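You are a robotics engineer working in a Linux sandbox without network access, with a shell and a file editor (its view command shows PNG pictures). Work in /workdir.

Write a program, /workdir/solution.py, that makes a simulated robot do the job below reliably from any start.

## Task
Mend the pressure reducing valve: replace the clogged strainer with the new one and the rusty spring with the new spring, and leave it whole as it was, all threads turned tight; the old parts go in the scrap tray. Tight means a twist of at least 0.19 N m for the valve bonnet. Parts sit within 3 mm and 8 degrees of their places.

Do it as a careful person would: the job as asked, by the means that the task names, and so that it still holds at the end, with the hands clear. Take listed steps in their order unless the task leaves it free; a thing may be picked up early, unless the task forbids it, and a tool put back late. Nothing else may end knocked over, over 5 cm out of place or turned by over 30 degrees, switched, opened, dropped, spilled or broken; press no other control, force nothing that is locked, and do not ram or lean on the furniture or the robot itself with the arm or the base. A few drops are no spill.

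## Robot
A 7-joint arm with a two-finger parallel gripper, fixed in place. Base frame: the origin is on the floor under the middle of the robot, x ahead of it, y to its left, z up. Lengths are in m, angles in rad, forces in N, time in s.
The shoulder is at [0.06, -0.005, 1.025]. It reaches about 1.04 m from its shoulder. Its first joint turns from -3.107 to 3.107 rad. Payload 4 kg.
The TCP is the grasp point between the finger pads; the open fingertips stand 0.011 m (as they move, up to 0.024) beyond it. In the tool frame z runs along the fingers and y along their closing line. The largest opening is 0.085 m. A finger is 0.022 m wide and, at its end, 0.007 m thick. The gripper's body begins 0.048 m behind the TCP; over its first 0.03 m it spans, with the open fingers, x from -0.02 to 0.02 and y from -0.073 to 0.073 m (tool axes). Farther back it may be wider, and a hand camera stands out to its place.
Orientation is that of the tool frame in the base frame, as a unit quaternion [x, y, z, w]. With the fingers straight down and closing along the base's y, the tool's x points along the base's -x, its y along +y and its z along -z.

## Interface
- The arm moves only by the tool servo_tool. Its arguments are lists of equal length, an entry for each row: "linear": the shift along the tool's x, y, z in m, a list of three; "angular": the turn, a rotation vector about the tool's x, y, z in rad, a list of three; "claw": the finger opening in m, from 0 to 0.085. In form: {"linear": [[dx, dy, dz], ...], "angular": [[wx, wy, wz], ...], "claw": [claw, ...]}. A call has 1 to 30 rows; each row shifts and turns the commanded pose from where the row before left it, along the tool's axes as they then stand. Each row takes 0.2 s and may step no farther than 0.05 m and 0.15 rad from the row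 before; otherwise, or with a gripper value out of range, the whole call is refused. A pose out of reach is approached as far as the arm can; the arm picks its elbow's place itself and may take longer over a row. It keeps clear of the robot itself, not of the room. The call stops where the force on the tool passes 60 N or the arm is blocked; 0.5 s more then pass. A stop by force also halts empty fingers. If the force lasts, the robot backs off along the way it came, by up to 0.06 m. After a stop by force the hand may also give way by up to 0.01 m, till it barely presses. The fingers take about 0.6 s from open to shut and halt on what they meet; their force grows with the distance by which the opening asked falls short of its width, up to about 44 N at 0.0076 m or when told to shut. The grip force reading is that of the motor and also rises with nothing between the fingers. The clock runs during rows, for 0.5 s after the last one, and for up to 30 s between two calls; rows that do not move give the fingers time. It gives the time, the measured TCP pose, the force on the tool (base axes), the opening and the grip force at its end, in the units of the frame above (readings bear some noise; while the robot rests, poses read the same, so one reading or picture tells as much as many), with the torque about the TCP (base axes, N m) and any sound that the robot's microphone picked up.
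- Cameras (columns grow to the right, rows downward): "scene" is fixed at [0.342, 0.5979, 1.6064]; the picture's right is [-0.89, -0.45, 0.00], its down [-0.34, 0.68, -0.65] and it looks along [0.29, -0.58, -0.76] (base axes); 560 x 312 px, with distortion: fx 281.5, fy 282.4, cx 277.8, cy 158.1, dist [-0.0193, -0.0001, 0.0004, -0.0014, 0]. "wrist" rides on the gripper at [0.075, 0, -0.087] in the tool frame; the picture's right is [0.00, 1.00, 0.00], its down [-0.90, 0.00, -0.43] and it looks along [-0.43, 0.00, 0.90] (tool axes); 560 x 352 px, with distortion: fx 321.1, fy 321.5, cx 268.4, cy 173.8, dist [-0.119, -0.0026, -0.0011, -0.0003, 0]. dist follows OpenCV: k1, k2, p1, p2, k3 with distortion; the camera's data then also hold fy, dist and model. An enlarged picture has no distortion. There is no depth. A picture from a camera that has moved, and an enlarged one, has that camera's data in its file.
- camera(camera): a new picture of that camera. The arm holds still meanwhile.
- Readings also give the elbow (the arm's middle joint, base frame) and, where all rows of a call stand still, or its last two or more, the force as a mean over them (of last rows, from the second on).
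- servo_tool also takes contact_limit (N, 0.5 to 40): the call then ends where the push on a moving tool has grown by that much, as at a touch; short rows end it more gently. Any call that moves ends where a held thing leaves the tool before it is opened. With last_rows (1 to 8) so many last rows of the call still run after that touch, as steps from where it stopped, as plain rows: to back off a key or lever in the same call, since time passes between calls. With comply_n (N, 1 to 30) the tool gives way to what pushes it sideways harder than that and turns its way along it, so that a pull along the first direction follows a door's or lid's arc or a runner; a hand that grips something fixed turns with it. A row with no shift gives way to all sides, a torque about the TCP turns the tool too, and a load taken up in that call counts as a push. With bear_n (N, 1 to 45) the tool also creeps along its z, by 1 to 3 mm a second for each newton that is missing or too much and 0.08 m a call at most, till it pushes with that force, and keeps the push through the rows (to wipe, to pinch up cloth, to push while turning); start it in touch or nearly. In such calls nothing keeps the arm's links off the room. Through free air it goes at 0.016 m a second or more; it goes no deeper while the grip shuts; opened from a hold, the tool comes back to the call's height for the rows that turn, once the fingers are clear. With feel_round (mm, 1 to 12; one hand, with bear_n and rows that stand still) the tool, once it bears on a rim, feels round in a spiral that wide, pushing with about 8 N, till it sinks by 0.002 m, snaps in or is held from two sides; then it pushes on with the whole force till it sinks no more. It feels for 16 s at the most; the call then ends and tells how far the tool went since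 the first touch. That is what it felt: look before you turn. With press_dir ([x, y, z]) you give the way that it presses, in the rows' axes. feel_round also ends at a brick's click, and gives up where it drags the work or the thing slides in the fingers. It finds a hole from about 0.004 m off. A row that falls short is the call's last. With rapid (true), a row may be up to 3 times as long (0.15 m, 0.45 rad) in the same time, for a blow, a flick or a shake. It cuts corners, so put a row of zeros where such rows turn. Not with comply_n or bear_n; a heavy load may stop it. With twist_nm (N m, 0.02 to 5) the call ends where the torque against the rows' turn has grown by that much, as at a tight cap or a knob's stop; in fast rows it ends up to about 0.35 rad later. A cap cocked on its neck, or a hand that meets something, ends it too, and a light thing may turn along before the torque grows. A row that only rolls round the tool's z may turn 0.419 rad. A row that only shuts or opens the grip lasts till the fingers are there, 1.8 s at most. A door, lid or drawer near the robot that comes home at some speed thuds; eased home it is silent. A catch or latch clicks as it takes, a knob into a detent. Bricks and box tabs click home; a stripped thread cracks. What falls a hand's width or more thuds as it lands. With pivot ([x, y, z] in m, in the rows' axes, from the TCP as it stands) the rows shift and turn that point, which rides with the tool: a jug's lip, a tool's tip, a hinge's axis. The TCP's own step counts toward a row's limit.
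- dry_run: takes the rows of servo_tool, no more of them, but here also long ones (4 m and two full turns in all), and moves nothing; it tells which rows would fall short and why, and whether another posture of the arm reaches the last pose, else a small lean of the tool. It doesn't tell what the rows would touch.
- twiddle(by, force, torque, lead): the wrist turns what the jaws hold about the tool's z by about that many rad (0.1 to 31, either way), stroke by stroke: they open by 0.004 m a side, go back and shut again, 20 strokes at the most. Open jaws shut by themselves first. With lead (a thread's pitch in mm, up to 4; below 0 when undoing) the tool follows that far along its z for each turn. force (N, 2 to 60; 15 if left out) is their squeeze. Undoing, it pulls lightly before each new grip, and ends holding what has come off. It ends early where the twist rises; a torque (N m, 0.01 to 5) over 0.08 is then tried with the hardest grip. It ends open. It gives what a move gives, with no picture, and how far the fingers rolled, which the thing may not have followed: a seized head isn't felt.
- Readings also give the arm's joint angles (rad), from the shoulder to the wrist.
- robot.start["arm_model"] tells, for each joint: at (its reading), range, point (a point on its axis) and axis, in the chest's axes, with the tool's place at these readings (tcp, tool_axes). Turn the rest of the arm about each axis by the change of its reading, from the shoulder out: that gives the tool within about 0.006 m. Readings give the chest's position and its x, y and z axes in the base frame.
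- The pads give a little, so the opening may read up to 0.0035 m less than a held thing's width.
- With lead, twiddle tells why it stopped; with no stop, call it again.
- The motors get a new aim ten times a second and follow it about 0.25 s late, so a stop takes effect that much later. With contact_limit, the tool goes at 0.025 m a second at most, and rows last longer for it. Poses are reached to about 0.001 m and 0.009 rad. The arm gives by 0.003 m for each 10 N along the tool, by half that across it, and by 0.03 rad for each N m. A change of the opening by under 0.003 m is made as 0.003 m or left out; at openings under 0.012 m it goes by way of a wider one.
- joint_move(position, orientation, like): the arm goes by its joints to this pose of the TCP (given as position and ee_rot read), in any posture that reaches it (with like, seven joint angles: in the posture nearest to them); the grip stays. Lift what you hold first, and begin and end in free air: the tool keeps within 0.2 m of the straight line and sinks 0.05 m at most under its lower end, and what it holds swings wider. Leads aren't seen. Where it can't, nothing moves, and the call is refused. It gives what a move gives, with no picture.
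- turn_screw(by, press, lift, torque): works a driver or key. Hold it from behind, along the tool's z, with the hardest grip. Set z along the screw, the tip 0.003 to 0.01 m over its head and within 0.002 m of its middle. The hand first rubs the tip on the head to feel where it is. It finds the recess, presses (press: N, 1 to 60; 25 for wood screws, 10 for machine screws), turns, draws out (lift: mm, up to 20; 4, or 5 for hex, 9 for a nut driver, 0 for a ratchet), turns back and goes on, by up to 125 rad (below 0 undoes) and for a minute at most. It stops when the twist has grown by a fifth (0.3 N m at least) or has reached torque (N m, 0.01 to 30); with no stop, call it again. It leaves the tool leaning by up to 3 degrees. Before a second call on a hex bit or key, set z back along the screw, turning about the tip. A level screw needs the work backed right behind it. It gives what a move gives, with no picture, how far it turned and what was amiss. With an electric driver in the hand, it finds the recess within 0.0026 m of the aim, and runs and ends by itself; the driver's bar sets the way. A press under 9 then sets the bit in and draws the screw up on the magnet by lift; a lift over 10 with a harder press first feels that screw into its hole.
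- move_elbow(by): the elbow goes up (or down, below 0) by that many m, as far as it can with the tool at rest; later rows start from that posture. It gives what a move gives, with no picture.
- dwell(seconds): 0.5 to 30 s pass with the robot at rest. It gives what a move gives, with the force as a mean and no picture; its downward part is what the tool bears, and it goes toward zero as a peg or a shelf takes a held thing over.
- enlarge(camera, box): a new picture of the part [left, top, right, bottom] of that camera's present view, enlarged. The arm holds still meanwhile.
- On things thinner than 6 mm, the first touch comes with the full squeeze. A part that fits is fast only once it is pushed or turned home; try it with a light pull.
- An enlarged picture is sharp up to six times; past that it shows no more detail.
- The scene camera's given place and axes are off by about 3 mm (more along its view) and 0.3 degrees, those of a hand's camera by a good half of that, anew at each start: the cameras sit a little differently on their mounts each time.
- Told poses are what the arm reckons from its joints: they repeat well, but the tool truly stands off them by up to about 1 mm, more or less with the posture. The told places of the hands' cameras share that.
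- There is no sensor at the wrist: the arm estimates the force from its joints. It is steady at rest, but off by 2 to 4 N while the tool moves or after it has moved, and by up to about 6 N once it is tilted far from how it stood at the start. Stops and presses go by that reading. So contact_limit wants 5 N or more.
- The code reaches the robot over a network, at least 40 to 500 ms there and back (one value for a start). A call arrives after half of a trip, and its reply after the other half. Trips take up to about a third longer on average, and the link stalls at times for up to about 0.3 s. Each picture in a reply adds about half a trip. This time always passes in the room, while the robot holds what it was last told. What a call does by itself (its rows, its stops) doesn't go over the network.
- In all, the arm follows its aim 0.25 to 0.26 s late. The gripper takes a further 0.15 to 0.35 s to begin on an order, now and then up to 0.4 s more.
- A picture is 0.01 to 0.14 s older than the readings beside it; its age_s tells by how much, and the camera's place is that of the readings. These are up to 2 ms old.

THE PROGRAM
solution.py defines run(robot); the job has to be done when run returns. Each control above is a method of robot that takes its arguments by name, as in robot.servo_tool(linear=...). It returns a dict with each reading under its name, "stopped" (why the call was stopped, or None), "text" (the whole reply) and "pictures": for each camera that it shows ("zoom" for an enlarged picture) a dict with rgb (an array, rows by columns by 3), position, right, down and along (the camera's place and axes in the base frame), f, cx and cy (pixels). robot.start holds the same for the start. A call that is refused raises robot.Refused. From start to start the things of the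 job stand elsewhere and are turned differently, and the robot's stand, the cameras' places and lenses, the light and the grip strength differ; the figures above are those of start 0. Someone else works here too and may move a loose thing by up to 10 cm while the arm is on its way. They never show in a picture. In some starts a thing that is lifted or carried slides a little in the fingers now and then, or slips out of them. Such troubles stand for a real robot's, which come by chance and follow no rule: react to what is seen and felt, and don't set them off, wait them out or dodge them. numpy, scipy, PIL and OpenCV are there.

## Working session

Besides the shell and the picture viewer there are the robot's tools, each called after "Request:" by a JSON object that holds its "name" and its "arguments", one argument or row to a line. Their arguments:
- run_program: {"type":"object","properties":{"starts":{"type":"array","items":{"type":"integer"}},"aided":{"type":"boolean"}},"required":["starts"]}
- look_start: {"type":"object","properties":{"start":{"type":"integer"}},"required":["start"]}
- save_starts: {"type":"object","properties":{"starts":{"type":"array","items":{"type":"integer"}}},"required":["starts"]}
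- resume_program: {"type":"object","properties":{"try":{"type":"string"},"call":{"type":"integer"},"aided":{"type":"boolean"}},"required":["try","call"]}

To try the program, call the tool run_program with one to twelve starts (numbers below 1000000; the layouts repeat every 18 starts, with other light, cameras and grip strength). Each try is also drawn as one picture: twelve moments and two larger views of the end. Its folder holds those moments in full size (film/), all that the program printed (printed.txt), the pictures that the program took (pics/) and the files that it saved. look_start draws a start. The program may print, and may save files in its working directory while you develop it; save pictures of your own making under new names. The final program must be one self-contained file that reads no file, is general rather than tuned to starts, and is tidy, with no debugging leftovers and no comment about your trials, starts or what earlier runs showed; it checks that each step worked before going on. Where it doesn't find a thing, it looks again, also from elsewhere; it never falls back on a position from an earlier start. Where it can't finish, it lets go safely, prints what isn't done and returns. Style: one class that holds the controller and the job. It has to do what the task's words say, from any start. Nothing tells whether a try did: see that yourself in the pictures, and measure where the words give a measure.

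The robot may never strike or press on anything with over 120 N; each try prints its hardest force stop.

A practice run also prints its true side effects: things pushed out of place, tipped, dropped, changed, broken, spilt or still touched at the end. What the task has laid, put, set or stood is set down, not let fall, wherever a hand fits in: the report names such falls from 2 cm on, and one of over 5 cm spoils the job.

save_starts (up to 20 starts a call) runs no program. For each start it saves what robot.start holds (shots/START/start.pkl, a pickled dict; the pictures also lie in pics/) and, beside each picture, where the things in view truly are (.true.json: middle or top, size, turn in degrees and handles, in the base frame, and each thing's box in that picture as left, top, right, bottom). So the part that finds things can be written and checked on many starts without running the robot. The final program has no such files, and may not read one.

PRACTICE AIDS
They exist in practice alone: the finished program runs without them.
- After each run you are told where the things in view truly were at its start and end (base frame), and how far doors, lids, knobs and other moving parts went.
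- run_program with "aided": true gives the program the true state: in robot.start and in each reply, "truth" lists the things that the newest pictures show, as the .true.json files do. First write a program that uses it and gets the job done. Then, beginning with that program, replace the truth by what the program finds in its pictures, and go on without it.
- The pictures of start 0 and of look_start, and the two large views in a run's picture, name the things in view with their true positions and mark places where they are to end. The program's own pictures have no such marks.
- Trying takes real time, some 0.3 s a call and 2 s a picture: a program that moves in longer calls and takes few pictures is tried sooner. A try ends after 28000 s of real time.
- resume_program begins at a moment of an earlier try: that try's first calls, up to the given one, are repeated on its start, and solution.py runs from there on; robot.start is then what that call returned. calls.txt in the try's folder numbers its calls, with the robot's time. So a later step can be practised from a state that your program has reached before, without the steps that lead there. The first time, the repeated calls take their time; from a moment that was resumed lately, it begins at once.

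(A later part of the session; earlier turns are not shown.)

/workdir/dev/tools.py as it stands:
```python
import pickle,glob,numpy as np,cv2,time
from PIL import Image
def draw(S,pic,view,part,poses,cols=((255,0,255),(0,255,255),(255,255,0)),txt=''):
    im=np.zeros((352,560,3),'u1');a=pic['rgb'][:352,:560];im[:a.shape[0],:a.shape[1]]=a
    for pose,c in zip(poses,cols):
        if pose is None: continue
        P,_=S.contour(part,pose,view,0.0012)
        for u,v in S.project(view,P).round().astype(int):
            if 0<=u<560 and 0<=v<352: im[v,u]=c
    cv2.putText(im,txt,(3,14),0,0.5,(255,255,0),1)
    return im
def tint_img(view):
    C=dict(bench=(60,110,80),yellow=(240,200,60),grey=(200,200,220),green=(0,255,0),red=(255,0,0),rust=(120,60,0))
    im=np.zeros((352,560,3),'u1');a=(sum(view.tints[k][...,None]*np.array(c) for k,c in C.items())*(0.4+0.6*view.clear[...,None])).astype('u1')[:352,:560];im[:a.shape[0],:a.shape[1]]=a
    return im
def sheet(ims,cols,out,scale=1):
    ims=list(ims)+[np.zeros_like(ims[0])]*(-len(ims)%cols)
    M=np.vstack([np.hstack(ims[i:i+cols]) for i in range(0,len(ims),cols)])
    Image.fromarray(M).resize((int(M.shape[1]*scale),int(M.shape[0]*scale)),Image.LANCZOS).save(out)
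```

```bash
cd /workdir; ls runs | tail -20; cat dev/lg.sh; cut -c1-170 runs/030_start1/log.txt | grep -v "see_in_hand\|check_hold" | sed -n 1,190p
```

```text
027_start3
027_start4
028_start1
028_start15
028_start17
028_start5
028_start6
028_start8
029_start1
029_start10
029_start11
029_start12
029_start14
029_start9
030_start1
030_start10
030_start11
030_start12
030_start14
030_start9
#!/bin/bash
# compact view of logs
for d in "$@"; do echo "=== $d"; grep -E "^!!|short|REFUSED|Traceback|Error|tighten|stop:|^#|cpu" $d/log.txt | cut -c1-${W:-190}; done
  #10 survey: spares board [3.2, 2.0] 0 scrap tray [1.5, 3.0] -0 reducing valve stand [2.8, 0.0] 0
  #12 watch: valve bonnet 0.74 at [517.4, -208.9, 852.5] tilt 0 err [2.4, 1.1, -0.5] truetilt 0
  #14 watch: valve bonnet 0.73 at [514.4, -207.6, 852.5] tilt 0 err [-0.6, 2.4, -0.5] truetilt 0
  #16 watch: valve bonnet 0.73 at [518.6, -209.8, 852.5] tilt 0 err [3.6, 0.2, -0.5] truetilt 0
  #18 watch: valve bonnet 0.73 at [514.8, -212.6, 852.5] tilt 0 err [-0.2, -2.6, -0.5] truetilt 0
  #18 calibrate: [515.7, -209.9] off [1.4, 2.1, -2.1]
#18 t44 find new strainer
  #18 candidates: new strainer 16 [[404.0, 38.0], [446.0, 127.0], [475.0, -119.0], [487.0, 128.0]] true [0.406, 0.041, 0.774]
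  #22 inspect: new strainer near [404.0, 38.0] 0.82 at [406.4, 40.9, 774.0] tilt 0 err [0.4, -0.1, 0.0] truetilt 0
#22 t59 find new spring
  #22 candidates: new spring 13 [[450.0, 125.0], [456.0, -191.0], [793.0, -132.0], [458.0, -247.0]] true [0.447, 0.125, 0.752]
  #26 inspect: new spring near [450.0, 125.0] 0.61 at [449.2, 123.5, 752.4] tilt 90 err [2.2, -1.5, 0.4] truetilt 90
#26 t70 remove valve bonnet
  #28 watch: valve bonnet 0.72 at [516.3, -210.1, 852.5] tilt 0 err [1.3, -0.1, -0.5] truetilt 0
  #63 plan_spot: [648.0, -226.0] turn 0 lean -0
  #66 plan_spot: [648.0, -226.0] turn 0 lean -0
    #69 servo_tool stop: row 7: the force on the tool chang F [-0.6, 0.8, 0.8] M [-0.15, -0.15, 0.1] z 0.8199 ('foot est 740.1', [0.74, 0.849]) 
  let_go at [648.1, -226.2, 794.6] tilt 0 err [0.1, -0.2, -0.4] truetilt 0 F [-0.6, 0.8, 0.8]
  #73 watch: valve bonnet 0.70 at [649.1, -226.6, 794.5] tilt 0 err [1.1, -0.6, 0.5] truetilt 0
#73 t169 remove spring plate
  #75 watch: spring plate 0.83 at [515.5, -210.2, 877.5] tilt 0 err [0.5, -0.2, 0.5] truetilt 0
  #79 plan_spot: [512.0, -382.0] turn 0 lean -0
  #82 plan_spot: [512.0, -382.0] turn 0 lean -0
    #85 servo_tool stop: row 7: the force on the tool chang F [0.8, 1.0, -0.1] M [-0.19, 0.11, 0.11] z 0.7712 ('foot est 739.0', [0.74, 0.763]) 
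  let_go at [512.2, -381.8, 750.5] tilt 0 err [0.2, 0.2, -1.5] truetilt 0 F [0.8, 1.0, -0.1]
  #89 watch: spring plate 0.82 at [512.6, -382.2, 751.5] tilt 0 err [0.6, -0.2, 0.5] truetilt 0
#89 t189 remove rusty spring
  #91 watch: rusty spring 0.82 at [516.1, -210.3, 855.0] tilt 0 err [1.1, -0.3, 0.0] truetilt 0
  #95 plan_spot: [560.0, 198.0] turn 0 lean -0
  #98 plan_spot: [560.0, 198.0] turn 0 lean 0
    #101 servo_tool stop: row 6: the force on the tool chang F [-0.8, 0.8, 0.7] M [-0.22, -0.08, 0.16] z 0.7876 ('foot est 744.2', [0.744, 0.784]) 
  let_go at [560.2, 198.0, 764.2] tilt 0 err [0.2, 0.0, 0.2] truetilt 0 F [-0.8, 0.8, 0.7]
  #105 watch: rusty spring 0.82 at [560.4, 197.0, 764.0] tilt 0 err [0.4, -1.0, 0.0] truetilt 0
#105 t213 remove valve cartridge
  #107 watch: valve cartridge 0.86 at [515.4, -210.3, 822.0] tilt 0 err [0.4, -0.3, 0.0] truetilt 0
  #111 plan_spot: [648.0, -322.0] turn 0 lean -0
!! INJECTED drop of valve cartridge at [4.3, -5.5, 103.0]
!! 229 s: the valve cartridge slipped out of the fingers
#114 t229 recover
  #125 survey: spares board [3.0, 1.3] 0 scrap tray [-2.2, 0.8] -0 reducing valve stand [1.2, 0.0] 0
#125 t252 find valve cartridge
  #125 candidates: valve cartridge 17 [[422.0, -58.0], [410.0, 79.0], [490.0, 88.0], [476.0, -166.0]] true [0.505, -0.196, 0.841] cpu 14
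  #129 inspect: valve cartridge near [516.2, -210.1] 0.58 at [505.6, -196.6, 841.5] tilt 64 err [0.6, -0.6, 0.5] truetilt 63 cpu 11
#129 t274 move_aside valve cartridge
  #129 plan_grasp: turn 153 lean 0 depth 13.2 open 59
  #132 watch: valve cartridge 0.67 at [505.5, -195.8, 841.5] tilt 64 err [0.5, 0.2, 0.5] truetilt 63
  #134 watch: valve cartridge 0.64 at [506.0, -196.2, 841.5] tilt 64 err [1.0, -0.2, 0.5] truetilt 63
  #138 plan_spot: [568.0, -438.0] turn 0 lean 64
  #141 plan_spot: [568.0, -438.0] turn 0 lean 64
    #144 servo_tool stop: row 7: the force on the tool chang F [0.9, -1.2, -0.9] M [-0.41, -0.1, 0.09] z 0.7804 ('foot est 740.5', [0.74, 0.794]) 
  let_go at [568.8, -438.1, 767.6] tilt 0 err [-0.2, -0.1, 0.6] truetilt 0 F [0.9, -1.2, -0.9]
  #148 watch: valve cartridge 0.86 at [568.4, -437.5, 767.0] tilt 0 err [0.4, -0.5, 0.0] truetilt 0
#148 t317 remove clogged strainer
  #150 watch: clogged strainer 0.79 at [515.5, -209.6, 809.0] tilt 0 err [0.5, -0.6, 0.0] truetilt 0
  #154 plan_spot: [508.0, 202.0] turn 0 lean -0
  #157 plan_spot: [508.0, 202.0] turn 0 lean -0
    #160 servo_tool stop: row 7: the force on the tool chang F [-0.7, 1.8, 1.0] M [-0.23, -0.23, 0.01] z 0.7873 ('foot est 743.9', [0.744, 0.778]) 
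  let_go at [508.6, 202.1, 760.9] tilt 0 err [0.6, 0.1, -0.1] truetilt 0 F [-0.7, 1.8, 1.0]
  #164 watch: clogged strainer 0.87 at [508.5, 201.2, 761.0] tilt 0 err [0.5, -0.8, 0.0] truetilt 0
#164 t340 install new strainer
  #164 plan_grasp: turn 0 lean -0 depth 6.0 open 56
  #167 watch: new strainer 0.72 at [406.2, 41.0, 774.0] tilt 0 err [0.2, -0.0, 0.0] truetilt 0
  #169 watch: new strainer 0.65 at [406.3, 41.0, 774.0] tilt 0 err [0.3, 0.0, 0.0] truetilt 0
  #175 watch: valve body 0.73 [516.0, -209.8, 790.0]
    #179 servo_tool stop: row 7: the force on the tool chang F [-1.2, 0.9, 1.2] M [-0.13, -0.14, 0.04] z 0.8358 ('foot est 792.2', [0.792, 0.826]) 
  let_go at [515.5, -209.3, 809.2] tilt 0 err [-0.5, 0.7, 0.2] truetilt 0 F [-1.2, 0.9, 1.2]
  #183 watch: new strainer 0.76 at [516.1, -210.1, 809.0] tilt 0 err [0.1, -0.1, 0.0] truetilt 0
#183 t362 install valve cartridge
  #183 plan_grasp: turn 0 lean -0 depth 6.0 open 59
  #186 watch: valve cartridge 0.00 at [557.1, -424.3, 767.0] tilt 0 err [61.1, 70.7, 0.0] truetilt 0
!! 365 s: the valve cartridge is not where it was
#186 t365 recover
    #187 short: from [569, -438, 849] h-40 l-0 to [569, -438, 1050] h-40 l-0 got [567, -438, 1017] h-40 l-0 q [-0.71, 1.13, 0.17, 0.03, -0.17, 1.98, 0.02]
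  #197 survey: spares board [2.2, 1.3] 0 scrap tray [-2.2, 0.8] -0 reducing valve stand [1.2, 1.5] 0
#197 t389 find valve cartridge
  #197 candidates: valve cartridge 14 [[499.0, -496.0], [477.0, -251.0], [476.0, -165.0], [563.0, -297.0]] true [0.496, -0.495, 0.767] cpu 14
  #201 inspect: valve cartridge near [499.0, -496.0] 0.89 at [496.2, -495.1, 767.0] tilt 0 err [0.2, -0.1, 0.0] truetilt 0
#201 t412 install valve cartridge
  #201 plan_grasp: turn 0 lean -0 depth 6.0 open 59
  #204 watch: valve cartridge 0.88 at [496.5, -495.4, 767.0] tilt 0 err [0.5, -0.4, 0.0] truetilt 0
  #206 watch: valve cartridge 0.87 at [496.3, -495.0, 767.0] tilt 0 err [0.3, -0.0, 0.0] truetilt 0
    #211 servo_tool stop: row 5: the held thing left the too F [1.0, 0.8, -0.5] M [-0.09, -0.04, 0.01] z 0.8427 ('foot est 789.9', [0.729, 0.791]) 
!! 426 s: the valve cartridge slipped out of the fingers
#212 t426 recover
  #222 survey: spares board [2.2, 1.3] 0 scrap tray [-2.2, 0.8] -0 reducing valve stand [1.0, 0.0] 0
#222 t447 find valve cartridge
  #222 candidates: valve cartridge 17 [[521.0, -424.0], [476.0, -250.0], [476.0, -165.0], [474.0, 90.0]] true [0.517, -0.422, 0.76] cpu 15
  #226 inspect: valve cartridge near [521.0, -424.0] 0.58 at [518.0, -422.6, 759.4] tilt 78 err [1.0, -0.6, -0.6] truetilt 78
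#226 t471 install valve cartridge
  #226 plan_grasp: None
  #226 plan_pinch: valve cartridge shift [-0.0, -45.0, 0.0] h45 l0 w42
!! 489 s: the valve cartridge lay in a tight place
#232 t489 recover
  #243 survey: spares board [2.2, 1.3] 0 scrap tray [-2.2, 0.8] -0 reducing valve stand [1.2, 0.0] 0
#243 t511 find valve cartridge
  #243 candidates: valve cartridge 15 [[521.0, -467.0], [478.0, -250.0], [476.0, -165.0], [475.0, 86.0]] true [0.519, -0.467, 0.759] cpu 14
  #247 inspect: valve cartridge near [521.0, -467.0] 0.61 at [519.0, -467.4, 759.4] tilt 78 err [0.0, -0.4, 0.4] truetilt 78
#247 t535 install valve cartridge
  #248 plan_grasp: turn 96 lean -12 depth 13.3 open 59
  #251 watch: valve cartridge 0.71 at [519.5, -467.3, 759.4] tilt 78 err [0.5, -0.3, 0.4] truetilt 78
  #253 watch: valve cartridge 0.75 at [519.8, -467.3, 759.4] tilt 78 err [0.8, -0.3, 0.4] truetilt 78
  #257 plan_spot: [500.0, -554.0] turn 0 lean 66
  #260 plan_spot: [500.0, -554.0] turn 0 lean 66
    #263 servo_tool stop: row 7: the force on the tool chang F [0.2, -0.5, 0.5] M [-0.32, -0.09, -0.02] z 0.7806 ('foot est 741.0', [0.74, 0.794]) 
  let_go at [499.9, -554.2, 768.0] tilt 0 err [-0.1, -0.2, 1.0] truetilt 0 F [0.2, -0.5, 0.5]
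  #267 watch: valve cartridge 0.86 at [500.2, -553.9, 767.0] tilt 0 err [0.2, 0.1, 0.0] truetilt 0
#267 t569 install valve cartridge
  #267 plan_grasp: turn 0 lean -0 depth 6.0 open 59
  #270 watch: valve cartridge 0.85 at [500.4, -554.1, 767.0] tilt 0 err [0.4, -0.1, 0.0] truetilt 0
  #272 watch: valve cartridge 0.85 at [500.3, -554.3, 767.0] tilt 0 err [0.3, -0.3, 0.0] truetilt 0
  #278 watch: new strainer 0.94 at [516.9, -210.1, 809.0] tilt 0 err [0.9, -0.1, 0.0] truetilt 0
    #282 servo_tool stop: row 10: the force on the tool chan F [-0.5, 0.7, -0.4] M [-0.25, -0.05, 0.02] z 0.8519 ('foot est 795.1', [0.795, 0.849]) 
  let_go at [516.1, -209.7, 822.1] tilt 0 err [0.1, 0.3, 0.1] truetilt 0 F [-0.5, 0.7, -0.4]
  #286 watch: valve cartridge 0.87 at [516.3, -210.0, 822.0] tilt 0 err [0.3, -0.0, 0.0] truetilt 0
#286 t592 install new spring
  #287 plan_grasp: turn 68 lean -25 depth 5.8 open 44
  #290 watch: new spring 0.39 at [446.9, 115.3, 752.4] tilt 90 err [-0.1, -9.7, 0.4] truetilt 90
  #291 plan_grasp: turn 74 lean -25 depth 5.8 open 44
  #294 watch: new spring 0.39 at [447.4, 122.4, 752.4] tilt 90 err [0.4, -2.6, 0.4] truetilt 90
  #295 plan_grasp: turn 72 lean -25 depth 5.8 open 44
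  #298 watch: new spring 0.35 at [447.0, 116.1, 752.4] tilt 90 err [0.0, -8.9, 0.4] truetilt 90
!! 602 s: the new spring is not where it was
#298 t602 recover
  #309 survey: spares board [1.5, 1.3] 0 scrap tray [3.0, 0.0] 0 reducing valve stand [2.0, 0.8] 0
#309 t628 find new spring
  #309 candidates: new spring 9 [[445.0, 123.0], [459.0, -206.0], [453.0, -166.0], [459.0, -237.0]] true [0.447, 0.125, 0.752]
  #313 inspect: new spring near [445.0, 123.0] 0.61 at [448.9, 123.9, 752.4] tilt 90 err [1.9, -1.1, 0.4] truetilt 90
#313 t639 install new spring
  #314 plan_grasp: turn 66 lean -25 depth 5.8 open 32
  #317 watch: new spring 0.37 at [447.4, 122.0, 752.4] tilt 90 err [0.4, -3.0, 0.4] truetilt 90
!! 643 s: the new spring is not where it was
#317 t643 recover
  #328 survey: spares board [2.2, 1.3] 0 scrap tray [-2.2, 0.8] -0 reducing valve stand [1.2, 1.5] 0
#328 t669 find new spring
  #328 candidates: new spring 11 [[448.0, 121.0], [459.0, -203.0], [453.0, -166.0], [459.0, -235.0]] true [0.447, 0.125, 0.752]
  #332 inspect: new spring near [448.0, 121.0] 0.60 at [449.2, 124.1, 752.4] tilt 90 err [2.2, -0.9, 0.4] truetilt 90
#332 t679 install new spring
  #333 plan_grasp: turn 68 lean -25 depth 5.8 open 44
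  #336 watch: new spring 0.35 at [447.0, 114.1, 752.4] tilt 90 err [-0.0, -10.9, 0.4] truetilt 90
!! 683 s: the new spring is not where it was
#336 t683 recover
  #347 survey: spares board [0.0, 1.3] 0 scrap tray [3.0, 0.0] -0 reducing valve stand [1.2, 0.0] 0
#347 t709 find new spring
  #347 candidates: new spring 11 [[445.0, 122.0], [459.0, -203.0], [454.0, -166.0], [794.0, -135.0]] true [0.447, 0.125, 0.752]
  #351 inspect: new spring near [445.0, 122.0] 0.58 at [449.4, 123.7, 752.4] tilt 90 err [2.4, -1.3, 0.4] truetilt 90
#351 t719 install new spring
  #352 plan_grasp: turn -110 lean -25 depth 4.3 open 44
  #356 watch: new spring 0.58 at [447.3, 126.5, 752.4] tilt 90 err [0.3, 1.5, 0.4] truetilt 90
  #358 watch: new spring 0.55 at [447.3, 127.9, 752.4] tilt 90 err [0.3, 2.9, 0.4] truetilt 90
  #362 plan_spot: [648.0, 414.0] turn 0 lean 65
  #365 plan_spot: [648.0, 414.0] turn 0 lean 65
    #368 servo_tool stop: row 7: the force on the tool chang F [1.2, -0.1, 0.5] M [-0.2, 0.23, 0.08] z 0.7711 ('foot est 738.4', [0.74, 0.78]) 
  let_go at [649.2, 413.6, 758.5] tilt 0 err [0.2, 0.6, -1.5] truetilt 180 F [1.2, -0.1, 0.5]
  #372 watch: new spring 0.77 at [647.5, 411.9, 760.0] tilt 0 err [-0.5, -1.1, -0.0] truetilt 180
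#372 t757 install new spring
  #373 plan_grasp: turn 0 lean 15 depth 8.1 open 44
  #376 watch: new spring 0.72 at [647.6, 412.1, 760.0] tilt 0 err [-0.4, -0.9, -0.0] truetilt 180
  #378 watch: new spring 0.75 at [647.5, 412.2, 760.0] tilt 0 err [-0.5, -0.8, -0.0] truetilt 180
  #382 plan_spot: [644.0, 390.0] turn 0 lean 15
  #385 plan_spot: [644.0, 390.0] turn 0 lean 15
    #388 servo_tool stop: row 6: the force on the tool chang F [0.2, 3.0, -0.4] M [-0.58, -0.04, -0.07] z 0.7809 ('foot est 740.2', [0.74, 0.78]) 
  let_go at [644.1, 390.8, 760.2] tilt 0 err [-0.9, -0.2, 0.2] truetilt 180 F [0.2, 3.0, -0.4]
  #392 watch: new spring 0.75 at [644.1, 389.7, 760.0] tilt 0 err [0.1, -0.3, -0.0] truetilt 180
#392 t778 install new spring
  #392 plan_grasp: turn 0 lean -0 depth 6.0 open 44
  #395 watch: new spring 0.76 at [644.1, 389.6, 760.0] tilt 0 err [0.1, -0.4, -0.0] truetilt 180
  #397 watch: new spring 0.70 at [643.7, 389.5, 760.0] tilt 0 err [-0.3, -0.5, -0.0] truetilt 180
  #403 watch: valve cartridge 0.79 at [517.1, -210.1, 822.0] tilt 0 err [1.1, -0.1, 0.0] truetilt 0
    #407 servo_tool stop: row 6: the force on the tool chang F [-0.4, 1.8, 1.1] M [-0.4, -0.07, -0.08] z 0.8775 ('foot est 834.6', [0.835, 0.875]) 
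  let_go at [516.2, -210.1, 854.6] tilt 0 err [-0.8, 0.9, -0.4] truetilt 180 F [-0.4, 1.8, 1.1]
  #411 watch: new spring 0.79 at [517.6, -211.1, 855.0] tilt 0 err [0.6, -0.1, -0.0] truetilt 180
#411 t802 install spring plate
  #411 plan_grasp: turn 0 lean -0 depth 6.0 open 47
  #414 watch: spring plate 0.80 at [516.6, -367.7, 751.5] tilt 0 err [0.6, 0.3, 0.5] truetilt 0
  #414 plan_grasp: turn -22 lean -0 depth 6.0 open 47
  #417 watch: spring plate 0.77 at [517.0, -368.0, 751.5] tilt 0 err [1.0, 0.0, 0.5] truetilt 0
  #419 watch: spring plate 0.79 at [517.0, -368.0, 751.5] tilt 0 err [1.0, -0.0, 0.5] truetilt 0
  #425 watch: new spring 0.74 at [516.9, -210.9, 855.0] tilt 0 err [-0.1, 0.1, 0.0] truetilt 180
    #429 servo_tool stop: row 5: the force on the tool chang F [0.4, 1.0, 0.4] M [-0.15, 0.09, -0.07] z 0.898 ('foot est 866.3', [0.866, 0.89]) 
  let_go at [517.5, -210.0, 877.8] tilt 0 err [0.5, -0.0, -0.2] truetilt 1 F [0.4, 1.0, 0.4]
  #433 watch: spring plate 0.83 at [517.1, -210.4, 877.5] tilt 0 err [0.1, -0.4, 0.5] truetilt 0
#433 t826 install valve bonnet
  #433 plan_grasp: turn 0 lean 0 depth 6.0 open 61
  #436 watch: valve bonnet 0.79 at [649.4, -226.5, 794.5] tilt 0 err [1.4, -0.5, 0.5] truetilt 0
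  #438 watch: valve bonnet 0.67 at [649.2, -226.7, 794.5] tilt 0 err [1.2, -0.7, 0.5] truetilt 0
!! INJECTED drop of valve bonnet at [132.0, -16.3, 36.9]
  #447 watch: spring plate 0.01 at [510.2, -201.8, 877.5] tilt 0 err [20.2, 12.2, -1.5] truetilt 30
!! 845 s: the spring plate does not sit in the valve
#447 t845 recover
  #447 plan_spot: [648.0, -218.0] turn 0 lean -0
```

```bash
cd /workdir; awk '/^#433/{f=1} f' runs/030_start1/log.txt | cut -c1-190 | sed -n 1,130p; ls runs/030_start1
```

```text
#433 t826 install valve bonnet
  #433 plan_grasp: turn 0 lean 0 depth 6.0 open 61
  #436 watch: valve bonnet 0.79 at [649.4, -226.5, 794.5] tilt 0 err [1.4, -0.5, 0.5] truetilt 0
  #438 watch: valve bonnet 0.67 at [649.2, -226.7, 794.5] tilt 0 err [1.2, -0.7, 0.5] truetilt 0
  #441 see_in_hand: 0.48 [0.9, 24.6] -0 | 0.57 [1.0, 22.1] -0 | 0.57 [1.3, 22.0] -1 true ([-0.9, 25.4], 0) gap 43.5
!! INJECTED drop of valve bonnet at [132.0, -16.3, 36.9]
  #447 watch: spring plate 0.01 at [510.2, -201.8, 877.5] tilt 0 err [20.2, 12.2, -1.5] truetilt 30
!! 845 s: the spring plate does not sit in the valve
#447 t845 recover
  #447 plan_spot: [648.0, -218.0] turn 0 lean -0
  #450 see_in_hand: 0.15 [1.0, 22.1] -0 | 0.18 [1.0, 33.8] -0 | 0.26 [-9.6, 23.5] -7 true ([26.7, 53.5], 41) gap 42.3
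  #450 check_hold: at [648.4, -217.6, 830.6] tilt 0 err [-25.6, 6.4, 28.6] truetilt 41
  #450 plan_spot: [640.0, -214.0] turn 0 lean -0
    #453 servo_tool stop: row 8: the held thing left the too F [1.2, 1.8, -0.2] M [-0.22, 0.11, 0.07] z 0.8089 ('foot est 729.5', [0.72, 0.812]) 
  let_go at [639.3, -213.7, 784.0] tilt 0 err [-44.7, 19.3, 18.0] truetilt 96 F [1.2, 1.8, -0.2]
  #457 watch: valve bonnet 0.03 at [651.6, -209.2, 794.5] tilt 0 err [-38.4, 9.8, 28.5] truetilt 96
!! 860 s: the valve bonnet is not where it was
#457 t860 recover
  #468 survey: spares board [0.0, 0.5] 0 scrap tray [3.0, -1.5] 0 reducing valve stand [1.2, 0.0] 0
#468 t882 find valve bonnet
  #468 candidates: valve bonnet 17 [[694.1, -216.0], [743.7, -213.7], [513.8, 99.9], [502.2, -160.3]] true [0.69, -0.219, 0.766] cpu 38
  #472 inspect: valve bonnet near [694.1, -216.0] 0.62 at [690.3, -219.5, 765.1] tilt 96 err [0.3, -0.5, -0.9] truetilt 96 cpu 5
#472 t919 find spring plate
  #472 candidates: spring plate 2 [[647.0, -202.0], [497.0, -258.0]] true [0.515, -0.21, 0.877]
  #476 inspect: spring plate near [516.4, -210.0] 0.85 at [515.8, -210.3, 877.5] tilt 0 err [0.8, -0.3, 0.5] truetilt 0
#476 t932 install valve bonnet
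  #476 plan_grasp: turn -1 lean 0 depth 14.0 open 61
  #479 watch: valve bonnet 0.57 at [690.6, -219.8, 765.1] tilt 96 err [0.6, -0.8, -0.9] truetilt 96
  #481 watch: valve bonnet 0.54 at [690.7, -219.5, 765.2] tilt 96 err [0.7, -0.5, -0.8] truetilt 96
  #484 see_in_hand: 0.42 [9.6, 7.0] -96 | 0.59 [9.8, 3.8] -96 | 0.58 [10.2, 3.5] -96 true ([8.5, 6.3], 96) gap 43.5
  #485 plan_spot: [504.0, -390.0] turn 0 lean 0
  #488 see_in_hand: 0.58 [9.8, 3.8] -96 | 0.58 [9.9, 3.6] -96 | 0.58 [10.1, 3.5] -96 true ([9.0, 6.7], 96) gap 43.5
  #488 check_hold: at [505.0, -389.3, 799.5] tilt 96 err [1.0, 0.7, -0.5] truetilt 96
  #488 plan_spot: [504.0, -390.0] turn 0 lean 0
    #491 servo_tool stop: row 7: the force on the tool chang F [0.2, 2.1, -1.3] M [-0.27, 0.06, 0.14] z 0.772 ('foot est 770.6', [0.723, 0.808]) 
  let_go at [503.7, -389.9, 764.9] tilt 96 err [0.7, 0.1, -1.1] truetilt 96 F [0.2, 2.1, -1.3]
  #495 watch: valve bonnet 0.56 at [507.2, -386.6, 765.1] tilt 96 err [1.2, 0.4, -0.9] truetilt 96
#495 t960 install valve bonnet
  #495 plan_grasp: turn 0 lean 0 depth 14.0 open 61
  #498 watch: valve bonnet 0.58 at [507.0, -386.8, 765.2] tilt 96 err [1.0, 0.2, -0.8] truetilt 96
  #500 watch: valve bonnet 0.51 at [507.4, -387.0, 765.2] tilt 96 err [1.4, -0.0, -0.8] truetilt 96
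  #503 see_in_hand: 0.38 [10.0, 6.4] -96 | 0.57 [10.0, 2.9] -96 | 0.57 [9.9, 3.0] -96 true ([8.3, 6.0], 96) gap 43.5
  #504 plan_spot: [500.0, -390.0] turn 0 lean -0
  #507 see_in_hand: 0.57 [10.0, 2.9] -96 | 0.58 [10.0, 2.9] -96 | 0.59 [9.9, 3.0] -96 true ([8.0, 5.6], 96) gap 43.5
  #507 check_hold: at [500.5, -389.4, 799.8] tilt 96 err [1.5, -0.4, -1.2] truetilt 96
  #507 plan_spot: [500.0, -390.0] turn 0 lean -0
    #510 servo_tool stop: row 7: the force on the tool chang F [0.3, 1.7, 0.3] M [-0.3, 0.01, 0.05] z 0.7721 ('foot est 771.0', [0.728, 0.803]) 
  let_go at [500.2, -390.0, 765.3] tilt 96 err [1.2, 0.0, -0.7] truetilt 96 F [0.3, 1.7, 0.3]
  #514 watch: valve bonnet 0.56 at [496.7, -393.4, 765.1] tilt 96 err [0.7, -0.4, -0.9] truetilt 96
#514 t982 install valve bonnet
  #514 plan_grasp: turn -0 lean 0 depth 14.0 open 61
  #517 watch: valve bonnet 0.56 at [496.9, -393.6, 765.2] tilt 96 err [0.9, -0.6, -0.8] truetilt 96
  #519 watch: valve bonnet 0.53 at [497.2, -393.7, 765.2] tilt 96 err [1.2, -0.7, -0.8] truetilt 96
  #522 see_in_hand: 0.40 [10.2, 7.4] -96 | 0.55 [10.3, 4.0] -96 | 0.55 [10.5, 3.8] -97 true ([9.3, 6.6], 96) gap 43.5
  #523 plan_spot: [488.0, -390.0] turn 0 lean -0
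  #526 see_in_hand: 0.57 [10.3, 4.0] -96 | 0.57 [10.4, 3.8] -96 | 0.57 [10.6, 3.8] -97 true ([8.8, 6.9], 96) gap 43.5
  #526 check_hold: at [488.4, -390.1, 799.5] tilt 96 err [1.4, -0.1, -0.5] truetilt 96
  #526 plan_spot: [424.0, -386.0] turn 0 lean -0
  #529 see_in_hand: 0.58 [10.3, 4.0] -96 | 0.58 [10.4, 3.6] -96 | 0.58 [10.6, 3.6] -96 true ([8.8, 6.4], 96) gap 43.5
  #529 check_hold: at [424.4, -386.3, 800.0] tilt 96 err [1.4, -0.3, -1.0] truetilt 96
  #529 plan_spot: [464.0, -390.0] turn 0 lean -0
  #532 see_in_hand: 0.58 [10.3, 4.0] -96 | 0.57 [10.4, 3.7] -96 | 0.58 [10.6, 3.7] -96 true ([9.1, 6.9], 96) gap 43.5
  #532 check_hold: at [463.8, -389.4, 800.5] tilt 96 err [0.8, -0.4, -0.5] truetilt 96
  #532 plan_spot: [464.0, -390.0] turn 0 lean -0
    #535 servo_tool stop: row 7: the force on the tool chang F [0.2, 2.2, -0.2] M [-0.23, 0.14, -0.05] z 0.7725 ('foot est 770.7', [0.724, 0.807]) 
  let_go at [464.2, -389.6, 765.1] tilt 96 err [0.2, 0.4, -0.9] truetilt 96 F [0.2, 2.2, -0.2]
  #539 watch: valve bonnet 0.58 at [462.2, -392.0, 765.1] tilt 96 err [0.2, 0.0, -0.9] truetilt 96
#539 t1012 install valve bonnet
  #539 plan_grasp: turn 0 lean 0 depth 14.0 open 61
  #542 watch: valve bonnet 0.57 at [462.7, -391.9, 765.2] tilt 96 err [0.7, 0.1, -0.8] truetilt 96
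  #544 watch: valve bonnet 0.54 at [462.9, -391.9, 765.2] tilt 96 err [0.9, 0.1, -0.8] truetilt 96
  #547 see_in_hand: 0.39 [9.8, 6.9] -96 | 0.54 [9.8, 3.9] -96 | 0.55 [9.9, 3.8] -96 true ([8.1, 7.2], 96) gap 42.8
  #548 plan_spot: [464.0, -390.0] turn 0 lean 0
  #551 see_in_hand: 0.56 [9.8, 3.9] -96 | 0.57 [9.8, 3.6] -96 | 0.57 [9.9, 3.7] -96 true ([8.0, 7.1], 96) gap 42.8
  #551 check_hold: at [464.5, -390.4, 800.1] tilt 96 err [1.5, -0.4, 0.1] truetilt 96
  #551 plan_spot: [488.0, -390.0] turn 0 lean 0
  #554 see_in_hand: 0.56 [9.8, 3.9] -96 | 0.56 [9.8, 3.8] -96 | 0.56 [9.8, 3.9] -96 true ([8.9, 7.0], 96) gap 42.8
  #554 check_hold: at [487.5, -389.1, 800.0] tilt 96 err [0.5, -0.1, -0.0] truetilt 96
  #554 plan_spot: [488.0, -390.0] turn 0 lean 0
    #557 servo_tool stop: row 7: the force on the tool chang F [1.4, 1.9, -1.0] M [-0.32, 0.2, 0.04] z 0.772 ('foot est 770.9', [0.721, 0.809]) 
  let_go at [487.7, -390.1, 765.0] tilt 96 err [0.7, -0.1, -0.0] truetilt 96 F [1.4, 1.9, -1.0]
  #561 watch: valve bonnet 0.57 at [485.7, -392.1, 765.1] tilt 96 err [0.7, -0.1, -0.9] truetilt 96
#561 t1037 install valve bonnet
  #561 plan_grasp: turn -1 lean 0 depth 14.0 open 61
  #564 watch: valve bonnet 0.57 at [486.0, -392.3, 765.2] tilt 96 err [1.0, -0.3, -0.8] truetilt 96
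  #566 watch: valve bonnet 0.52 at [486.3, -392.0, 765.2] tilt 96 err [1.3, -0.0, -0.8] truetilt 96
  #569 see_in_hand: 0.42 [9.6, 7.3] -96 | 0.54 [9.6, 4.2] -96 | 0.55 [9.4, 4.3] -97 true ([8.1, 7.5], 96) gap 42.8
  #570 plan_spot: [480.0, -390.0] turn 0 lean -0
  #573 see_in_hand: 0.55 [9.6, 4.2] -96 | 0.55 [9.5, 4.1] -96 | 0.56 [9.4, 4.3] -97 true ([7.7, 7.2], 96) gap 42.8
  #573 check_hold: at [480.4, -389.5, 799.9] tilt 96 err [1.4, -0.5, -0.1] truetilt 96
  #573 plan_spot: [480.0, -390.0] turn 0 lean -0
    #576 servo_tool stop: row 7: the force on the tool chang F [0.8, 0.8, -0.5] M [-0.1, 0.07, 0.01] z 0.7725 ('foot est 770.7', [0.72, 0.81]) 
  let_go at [480.1, -389.9, 765.1] tilt 96 err [1.1, 0.1, 0.1] truetilt 96 F [0.8, 0.8, -0.5]
  #580 watch: valve bonnet 0.57 at [477.6, -392.0, 765.1] tilt 96 err [0.6, 0.0, -0.9] truetilt 96
#580 t1059 install valve bonnet
  #580 plan_grasp: turn 0 lean 0 depth 14.0 open 61
  #583 watch: valve bonnet 0.56 at [478.0, -391.9, 765.2] tilt 96 err [1.0, 0.1, -0.8] truetilt 96
  #585 watch: valve bonnet 0.53 at [478.3, -392.3, 765.2] tilt 96 err [1.3, -0.3, -0.8] truetilt 96
  #588 see_in_hand: 0.38 [9.8, 7.4] -96 | 0.55 [9.8, 3.8] -96 | 0.57 [9.9, 3.8] -96 true ([8.2, 6.7], 96) gap 43.5
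  #589 plan_spot: [472.0, -390.0] turn 0 lean 0
  #592 see_in_hand: 0.56 [9.8, 3.8] -96 | 0.56 [9.8, 3.6] -96 | 0.57 [9.9, 3.7] -96 true ([8.3, 6.6], 96) gap 43.5
  #592 check_hold: at [473.2, -389.3, 800.1] tilt 96 err [1.2, -0.3, -0.9] truetilt 96
  #592 plan_spot: [472.0, -390.0] turn 0 lean 0
    #595 servo_tool stop: row 7: the force on the tool chang F [1.2, 2.2, 0.8] M [-0.35, 0.26, 0.0] z 0.7724 ('foot est 770.7', [0.72, 0.812]) 
  let_go at [472.5, -389.8, 764.9] tilt 96 err [0.5, 0.2, -1.1] truetilt 96 F [1.2, 2.2, 0.8]
  #599 watch: valve bonnet 0.59 at [466.7, -396.8, 765.1] tilt 96 err [0.7, -0.8, 0.1] truetilt 95
#599 t1081 install valve bonnet
  #599 plan_grasp: turn -1 lean 0 depth 14.0 open 61
  #602 watch: valve bonnet 0.59 at [466.9, -396.6, 765.2] tilt 96 err [0.9, -0.6, 0.2] truetilt 95
  #604 watch: valve bonnet 0.57 at [466.7, -396.8, 765.2] tilt 96 err [0.7, -0.8, 0.2] truetilt 95
  #607 see_in_hand: 0.44 [10.4, 6.9] -96 | 0.57 [10.4, 4.3] -96 | 0.57 [10.4, 4.3] -96 true ([8.8, 6.9], 95) gap 42.3
  #608 plan_spot: [464.0, -390.0] turn 0 lean 0
  #611 see_in_hand: 0.59 [10.4, 4.3] -96 | 0.59 [10.4, 4.1] -96 | 0.59 [10.4, 4.1] -96 true ([9.1, 7.6], 95) gap 42.3
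  #611 check_hold: at [464.2, -389.9, 799.8] tilt 96 err [1.2, 0.1, 0.8] truetilt 95
  #611 plan_spot: [464.0, -390.0] turn 0 lean 0
    #614 servo_tool stop: row 7: the force on the tool chang F [0.8, 2.6, 0.1] M [-0.44, -0.06, -0.09] z 0.772 ('foot est 770.8', [0.72, 0.81]) 
  let_go at [464.3, -390.1, 765.2] tilt 96 err [0.3, -0.1, 0.2] truetilt 95 F [0.8, 2.6, 0.1]
  #618 watch: valve bonnet 0.59 at [464.4, -390.1, 765.1] tilt 96 err [0.4, -0.1, 0.1] truetilt 95
#618 t1104 install valve bonnet
  #618 plan_grasp: turn -1 lean 0 depth 14.0 open 61
  #621 watch: valve bonnet 0.60 at [464.9, -390.4, 765.2] tilt 96 err [0.9, -0.4, 0.2] truetilt 95
  #623 watch: valve bonnet 0.56 at [464.7, -390.1, 765.2] tilt 96 err [0.7, -0.1, 0.2] truetilt 95
  #626 see_in_hand: 0.46 [9.5, 7.0] -96 | 0.56 [9.6, 4.5] -96 | 0.55 [9.8, 4.3] -96 true ([8.6, 7.2], 95) gap 42.3
  #627 plan_spot: [464.0, -390.0] turn 0 lean 0
    #628 servo_tool stop: row 1: the held thing left the too F [0.5, 2.4, -1.6] M [-0.43, 0.02, -0.05] z 0.8101 ('foot est 808.8', [0.72, 0.809]) 
!! 1117 s: the valve bonnet slipped out of the fingers
#628 t1117 recover
  #639 survey: spares board [2.2, 0.5] 0 scrap tray [-2.2, 0.8] -0 reducing valve stand [1.2, 0.0] 0
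#639 t1141 find valve bonnet
  #639 candidates: valve bonnet 21 [[468.2, -394.2], [473.8, -429.8], [500.2, -255.7], [491.8, -293.8]] true [0.466, -0.393, 0.765] cpu 40
calls.txt
film
film.png
log.txt
pics
printed.txt
solution.py
state_114.pkl.gz
state_186.pkl.gz
state_212.pkl.gz
state_232.pkl.gz
views.pkl
```

```bash
cd /workdir; grep -E "^!!|^#|END|candidates" runs/030_start9/log.txt | cut -c1-200 | head -40; cat dev/off.py | head -60
```

```text
#18 t42 find new strainer
  #18 candidates: new strainer 22 [[511.0, 92.0], [567.0, -116.0], [582.0, -167.0], [626.0, -32.0]] true [0.507, 0.09, 0.774]
#22 t54 find new spring
  #22 candidates: new spring 11 [[537.0, -52.0], [559.0, -201.0], [564.0, -234.0], [555.0, -161.0]] true [0.533, -0.055, 0.777]
#26 t61 remove valve bonnet
#73 t155 remove spring plate
!! INJECTED drop of spring plate at [11.9, -2.7, 148.3]
!! 167 s: the spring plate slipped out of the fingers
#82 t167 recover
#93 t188 find spring plate
  #93 candidates: spring plate 1 [[649.0, -210.0]] true [0.939, -0.241, 0.753]
  #115 candidates: spring plate 1 [[652.0, -207.0]] true [0.939, -0.241, 0.753]
  #124 candidates: spring plate 1 [[661.0, -204.0]] true [0.939, -0.241, 0.753]
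!! 260 s: the spring plate is nowhere to be seen
#124 t260 recover
#133 t279 find spring plate
  #133 candidates: spring plate 1 [[652.0, -204.0]] true [0.939, -0.241, 0.753]
  #155 candidates: spring plate 1 [[658.0, -207.0]] true [0.939, -0.241, 0.753]
  #164 candidates: spring plate 1 [[652.0, -222.0]] true [0.939, -0.241, 0.753]
!! 353 s: the spring plate is nowhere to be seen
#164 t353 recover
#173 t373 find spring plate
  #173 candidates: spring plate 1 [[652.0, -204.0]] true [0.939, -0.241, 0.753]
  #195 candidates: spring plate 1 [[652.0, -207.0]] true [0.939, -0.241, 0.753]
  #204 candidates: spring plate 1 [[652.0, -222.0]] true [0.939, -0.241, 0.753]
!! 449 s: the spring plate is nowhere to be seen
#204 t449 recover
#213 t468 find spring plate
  #213 candidates: spring plate 1 [[649.0, -204.0]] true [0.939, -0.241, 0.753]
  #235 candidates: spring plate 1 [[664.0, -225.0]] true [0.939, -0.241, 0.753]
  #249 candidates: spring plate 1 [[661.0, -204.0]] true [0.939, -0.241, 0.753]
!! 561 s: the spring plate is nowhere to be seen
#249 t561 recover
#258 t581 find spring plate
  #258 candidates: spring plate 1 [[646.0, -207.0]] true [0.939, -0.241, 0.753]
  #280 candidates: spring plate 1 [[655.0, -204.0]] true [0.939, -0.241, 0.753]
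  #289 candidates: spring plate 1 [[661.0, -204.0]] true [0.939, -0.241, 0.753]
!! 657 s: the spring plate is nowhere to be seen
#289 t657 recover
#298 t676 find spring plate
# offline fake job from saved survey data
from tools import *
import main as S
from main import *
class Fake:
    Refused=Exception
def job_from(f):
    d=pickle.load(open(f,'rb'));D=d['pics'];r=Fake();r.start=d['start']
    j=ValveMender(r);j.tone=bench_tone(D[1]['pic']['rgb']);T={}
    for e in D[:5]:
        for t in e['truth']: T[t['name']]=t
    j.overview=[];pics=[]
    for e in D[1:5]:
        v=make_view(e['pic'],j.tone,e['pic']['position'][2]-BENCH)
        R=Rotation.from_quat(e['rot']).as_matrix()
        for b in finger_blocks(e['gap']): blot_out(v,np.array(e['pos'])+block(*b)@R.T)
        j.overview.append(v);pics.append(e['pic'])
    j.travel=j.swing=j.grip=lambda *a:None;it=iter(list(j.overview));j.look=lambda *a:next(it)
    j.survey()
    return j,T,pics
FILES=sorted(glob.glob('../runs/01[89]_start*/data.pkl'))
PARTS={p.name:p for p in (OLD_STRAINER,NEW_STRAINER,OLD_SPRING,NEW_SPRING,CARTRIDGE,PLATE,BONNET,BODY)}
def unplain(x):
    if isinstance(x,tuple) and x and isinstance(x[0],str):
        return PARTS[x[1]] if x[0]=='Part' else getattr(S,x[0])(*x[1:])
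    if isinstance(x,dict): return {unplain(k):unplain(v) for k,v in x.items()}
    if isinstance(x,list): return [unplain(v) for v in x]
    return x
def job_state(f):
    import gzip;d=pickle.load(gzip.open(f));j=ValveMender.__new__(ValveMender);j.__dict__.update({k:unplain(v) for k,v in d.items()})
    j.maps={k:v.astype(np.float32)/255 for k,v in j.maps.items()};j.can_travel=lambda *a:True;return j
def map_img(j):
    C=dict(bench=(60,110,80),yellow=(240,200,60),grey=(200,200,220),green=(0,255,0),red=(255,0,0),rust=(120,60,0))
    a=sum(j.maps[k][...,None]*np.array(c) for k,c in C.items()).clip(0,255).astype('u1');r=j.relief()
    b=cv2.applyColorMap(((r-.72)/.25*255).clip(0,255).astype('u1'),cv2.COLORMAP_TURBO)[...,::-1]
    return np.vstack([a[::-1,::-1],b[::-1,::-1]])
def load_views(run):
    V=pickle.load(open(run+'/views.pkl','rb'))
    for e in V: e['pic']['rgb']=cv2.imdecode(e['pic']['rgb'],1)
    return V
def view_of(e):
    v=make_view(e['pic'],e['tone'],e['pic']['f']/e['scale']);v.eye=e['eye'].copy()
    v.clear=np.unpackbits(e['clear'])[:v.clear.size].reshape(v.clear.shape).astype(np.float32);return v

def job_from_views(run,k=0):
    V=load_views(run);d=pickle.load(open('../runs/018_start0/data.pkl','rb'));r=Fake();r.start=d['start'];j=ValveMender(r);j.tone=V[0]['tone']
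    it=iter([view_of(e) for e in V[k:k+4]]);j.travel=j.swing=j.grip=lambda *a:None;j.look=lambda *a:next(it);j.survey()
    return j,V[k+3]['truth'],[e['pic'] for e in V[k:k+4]]
```

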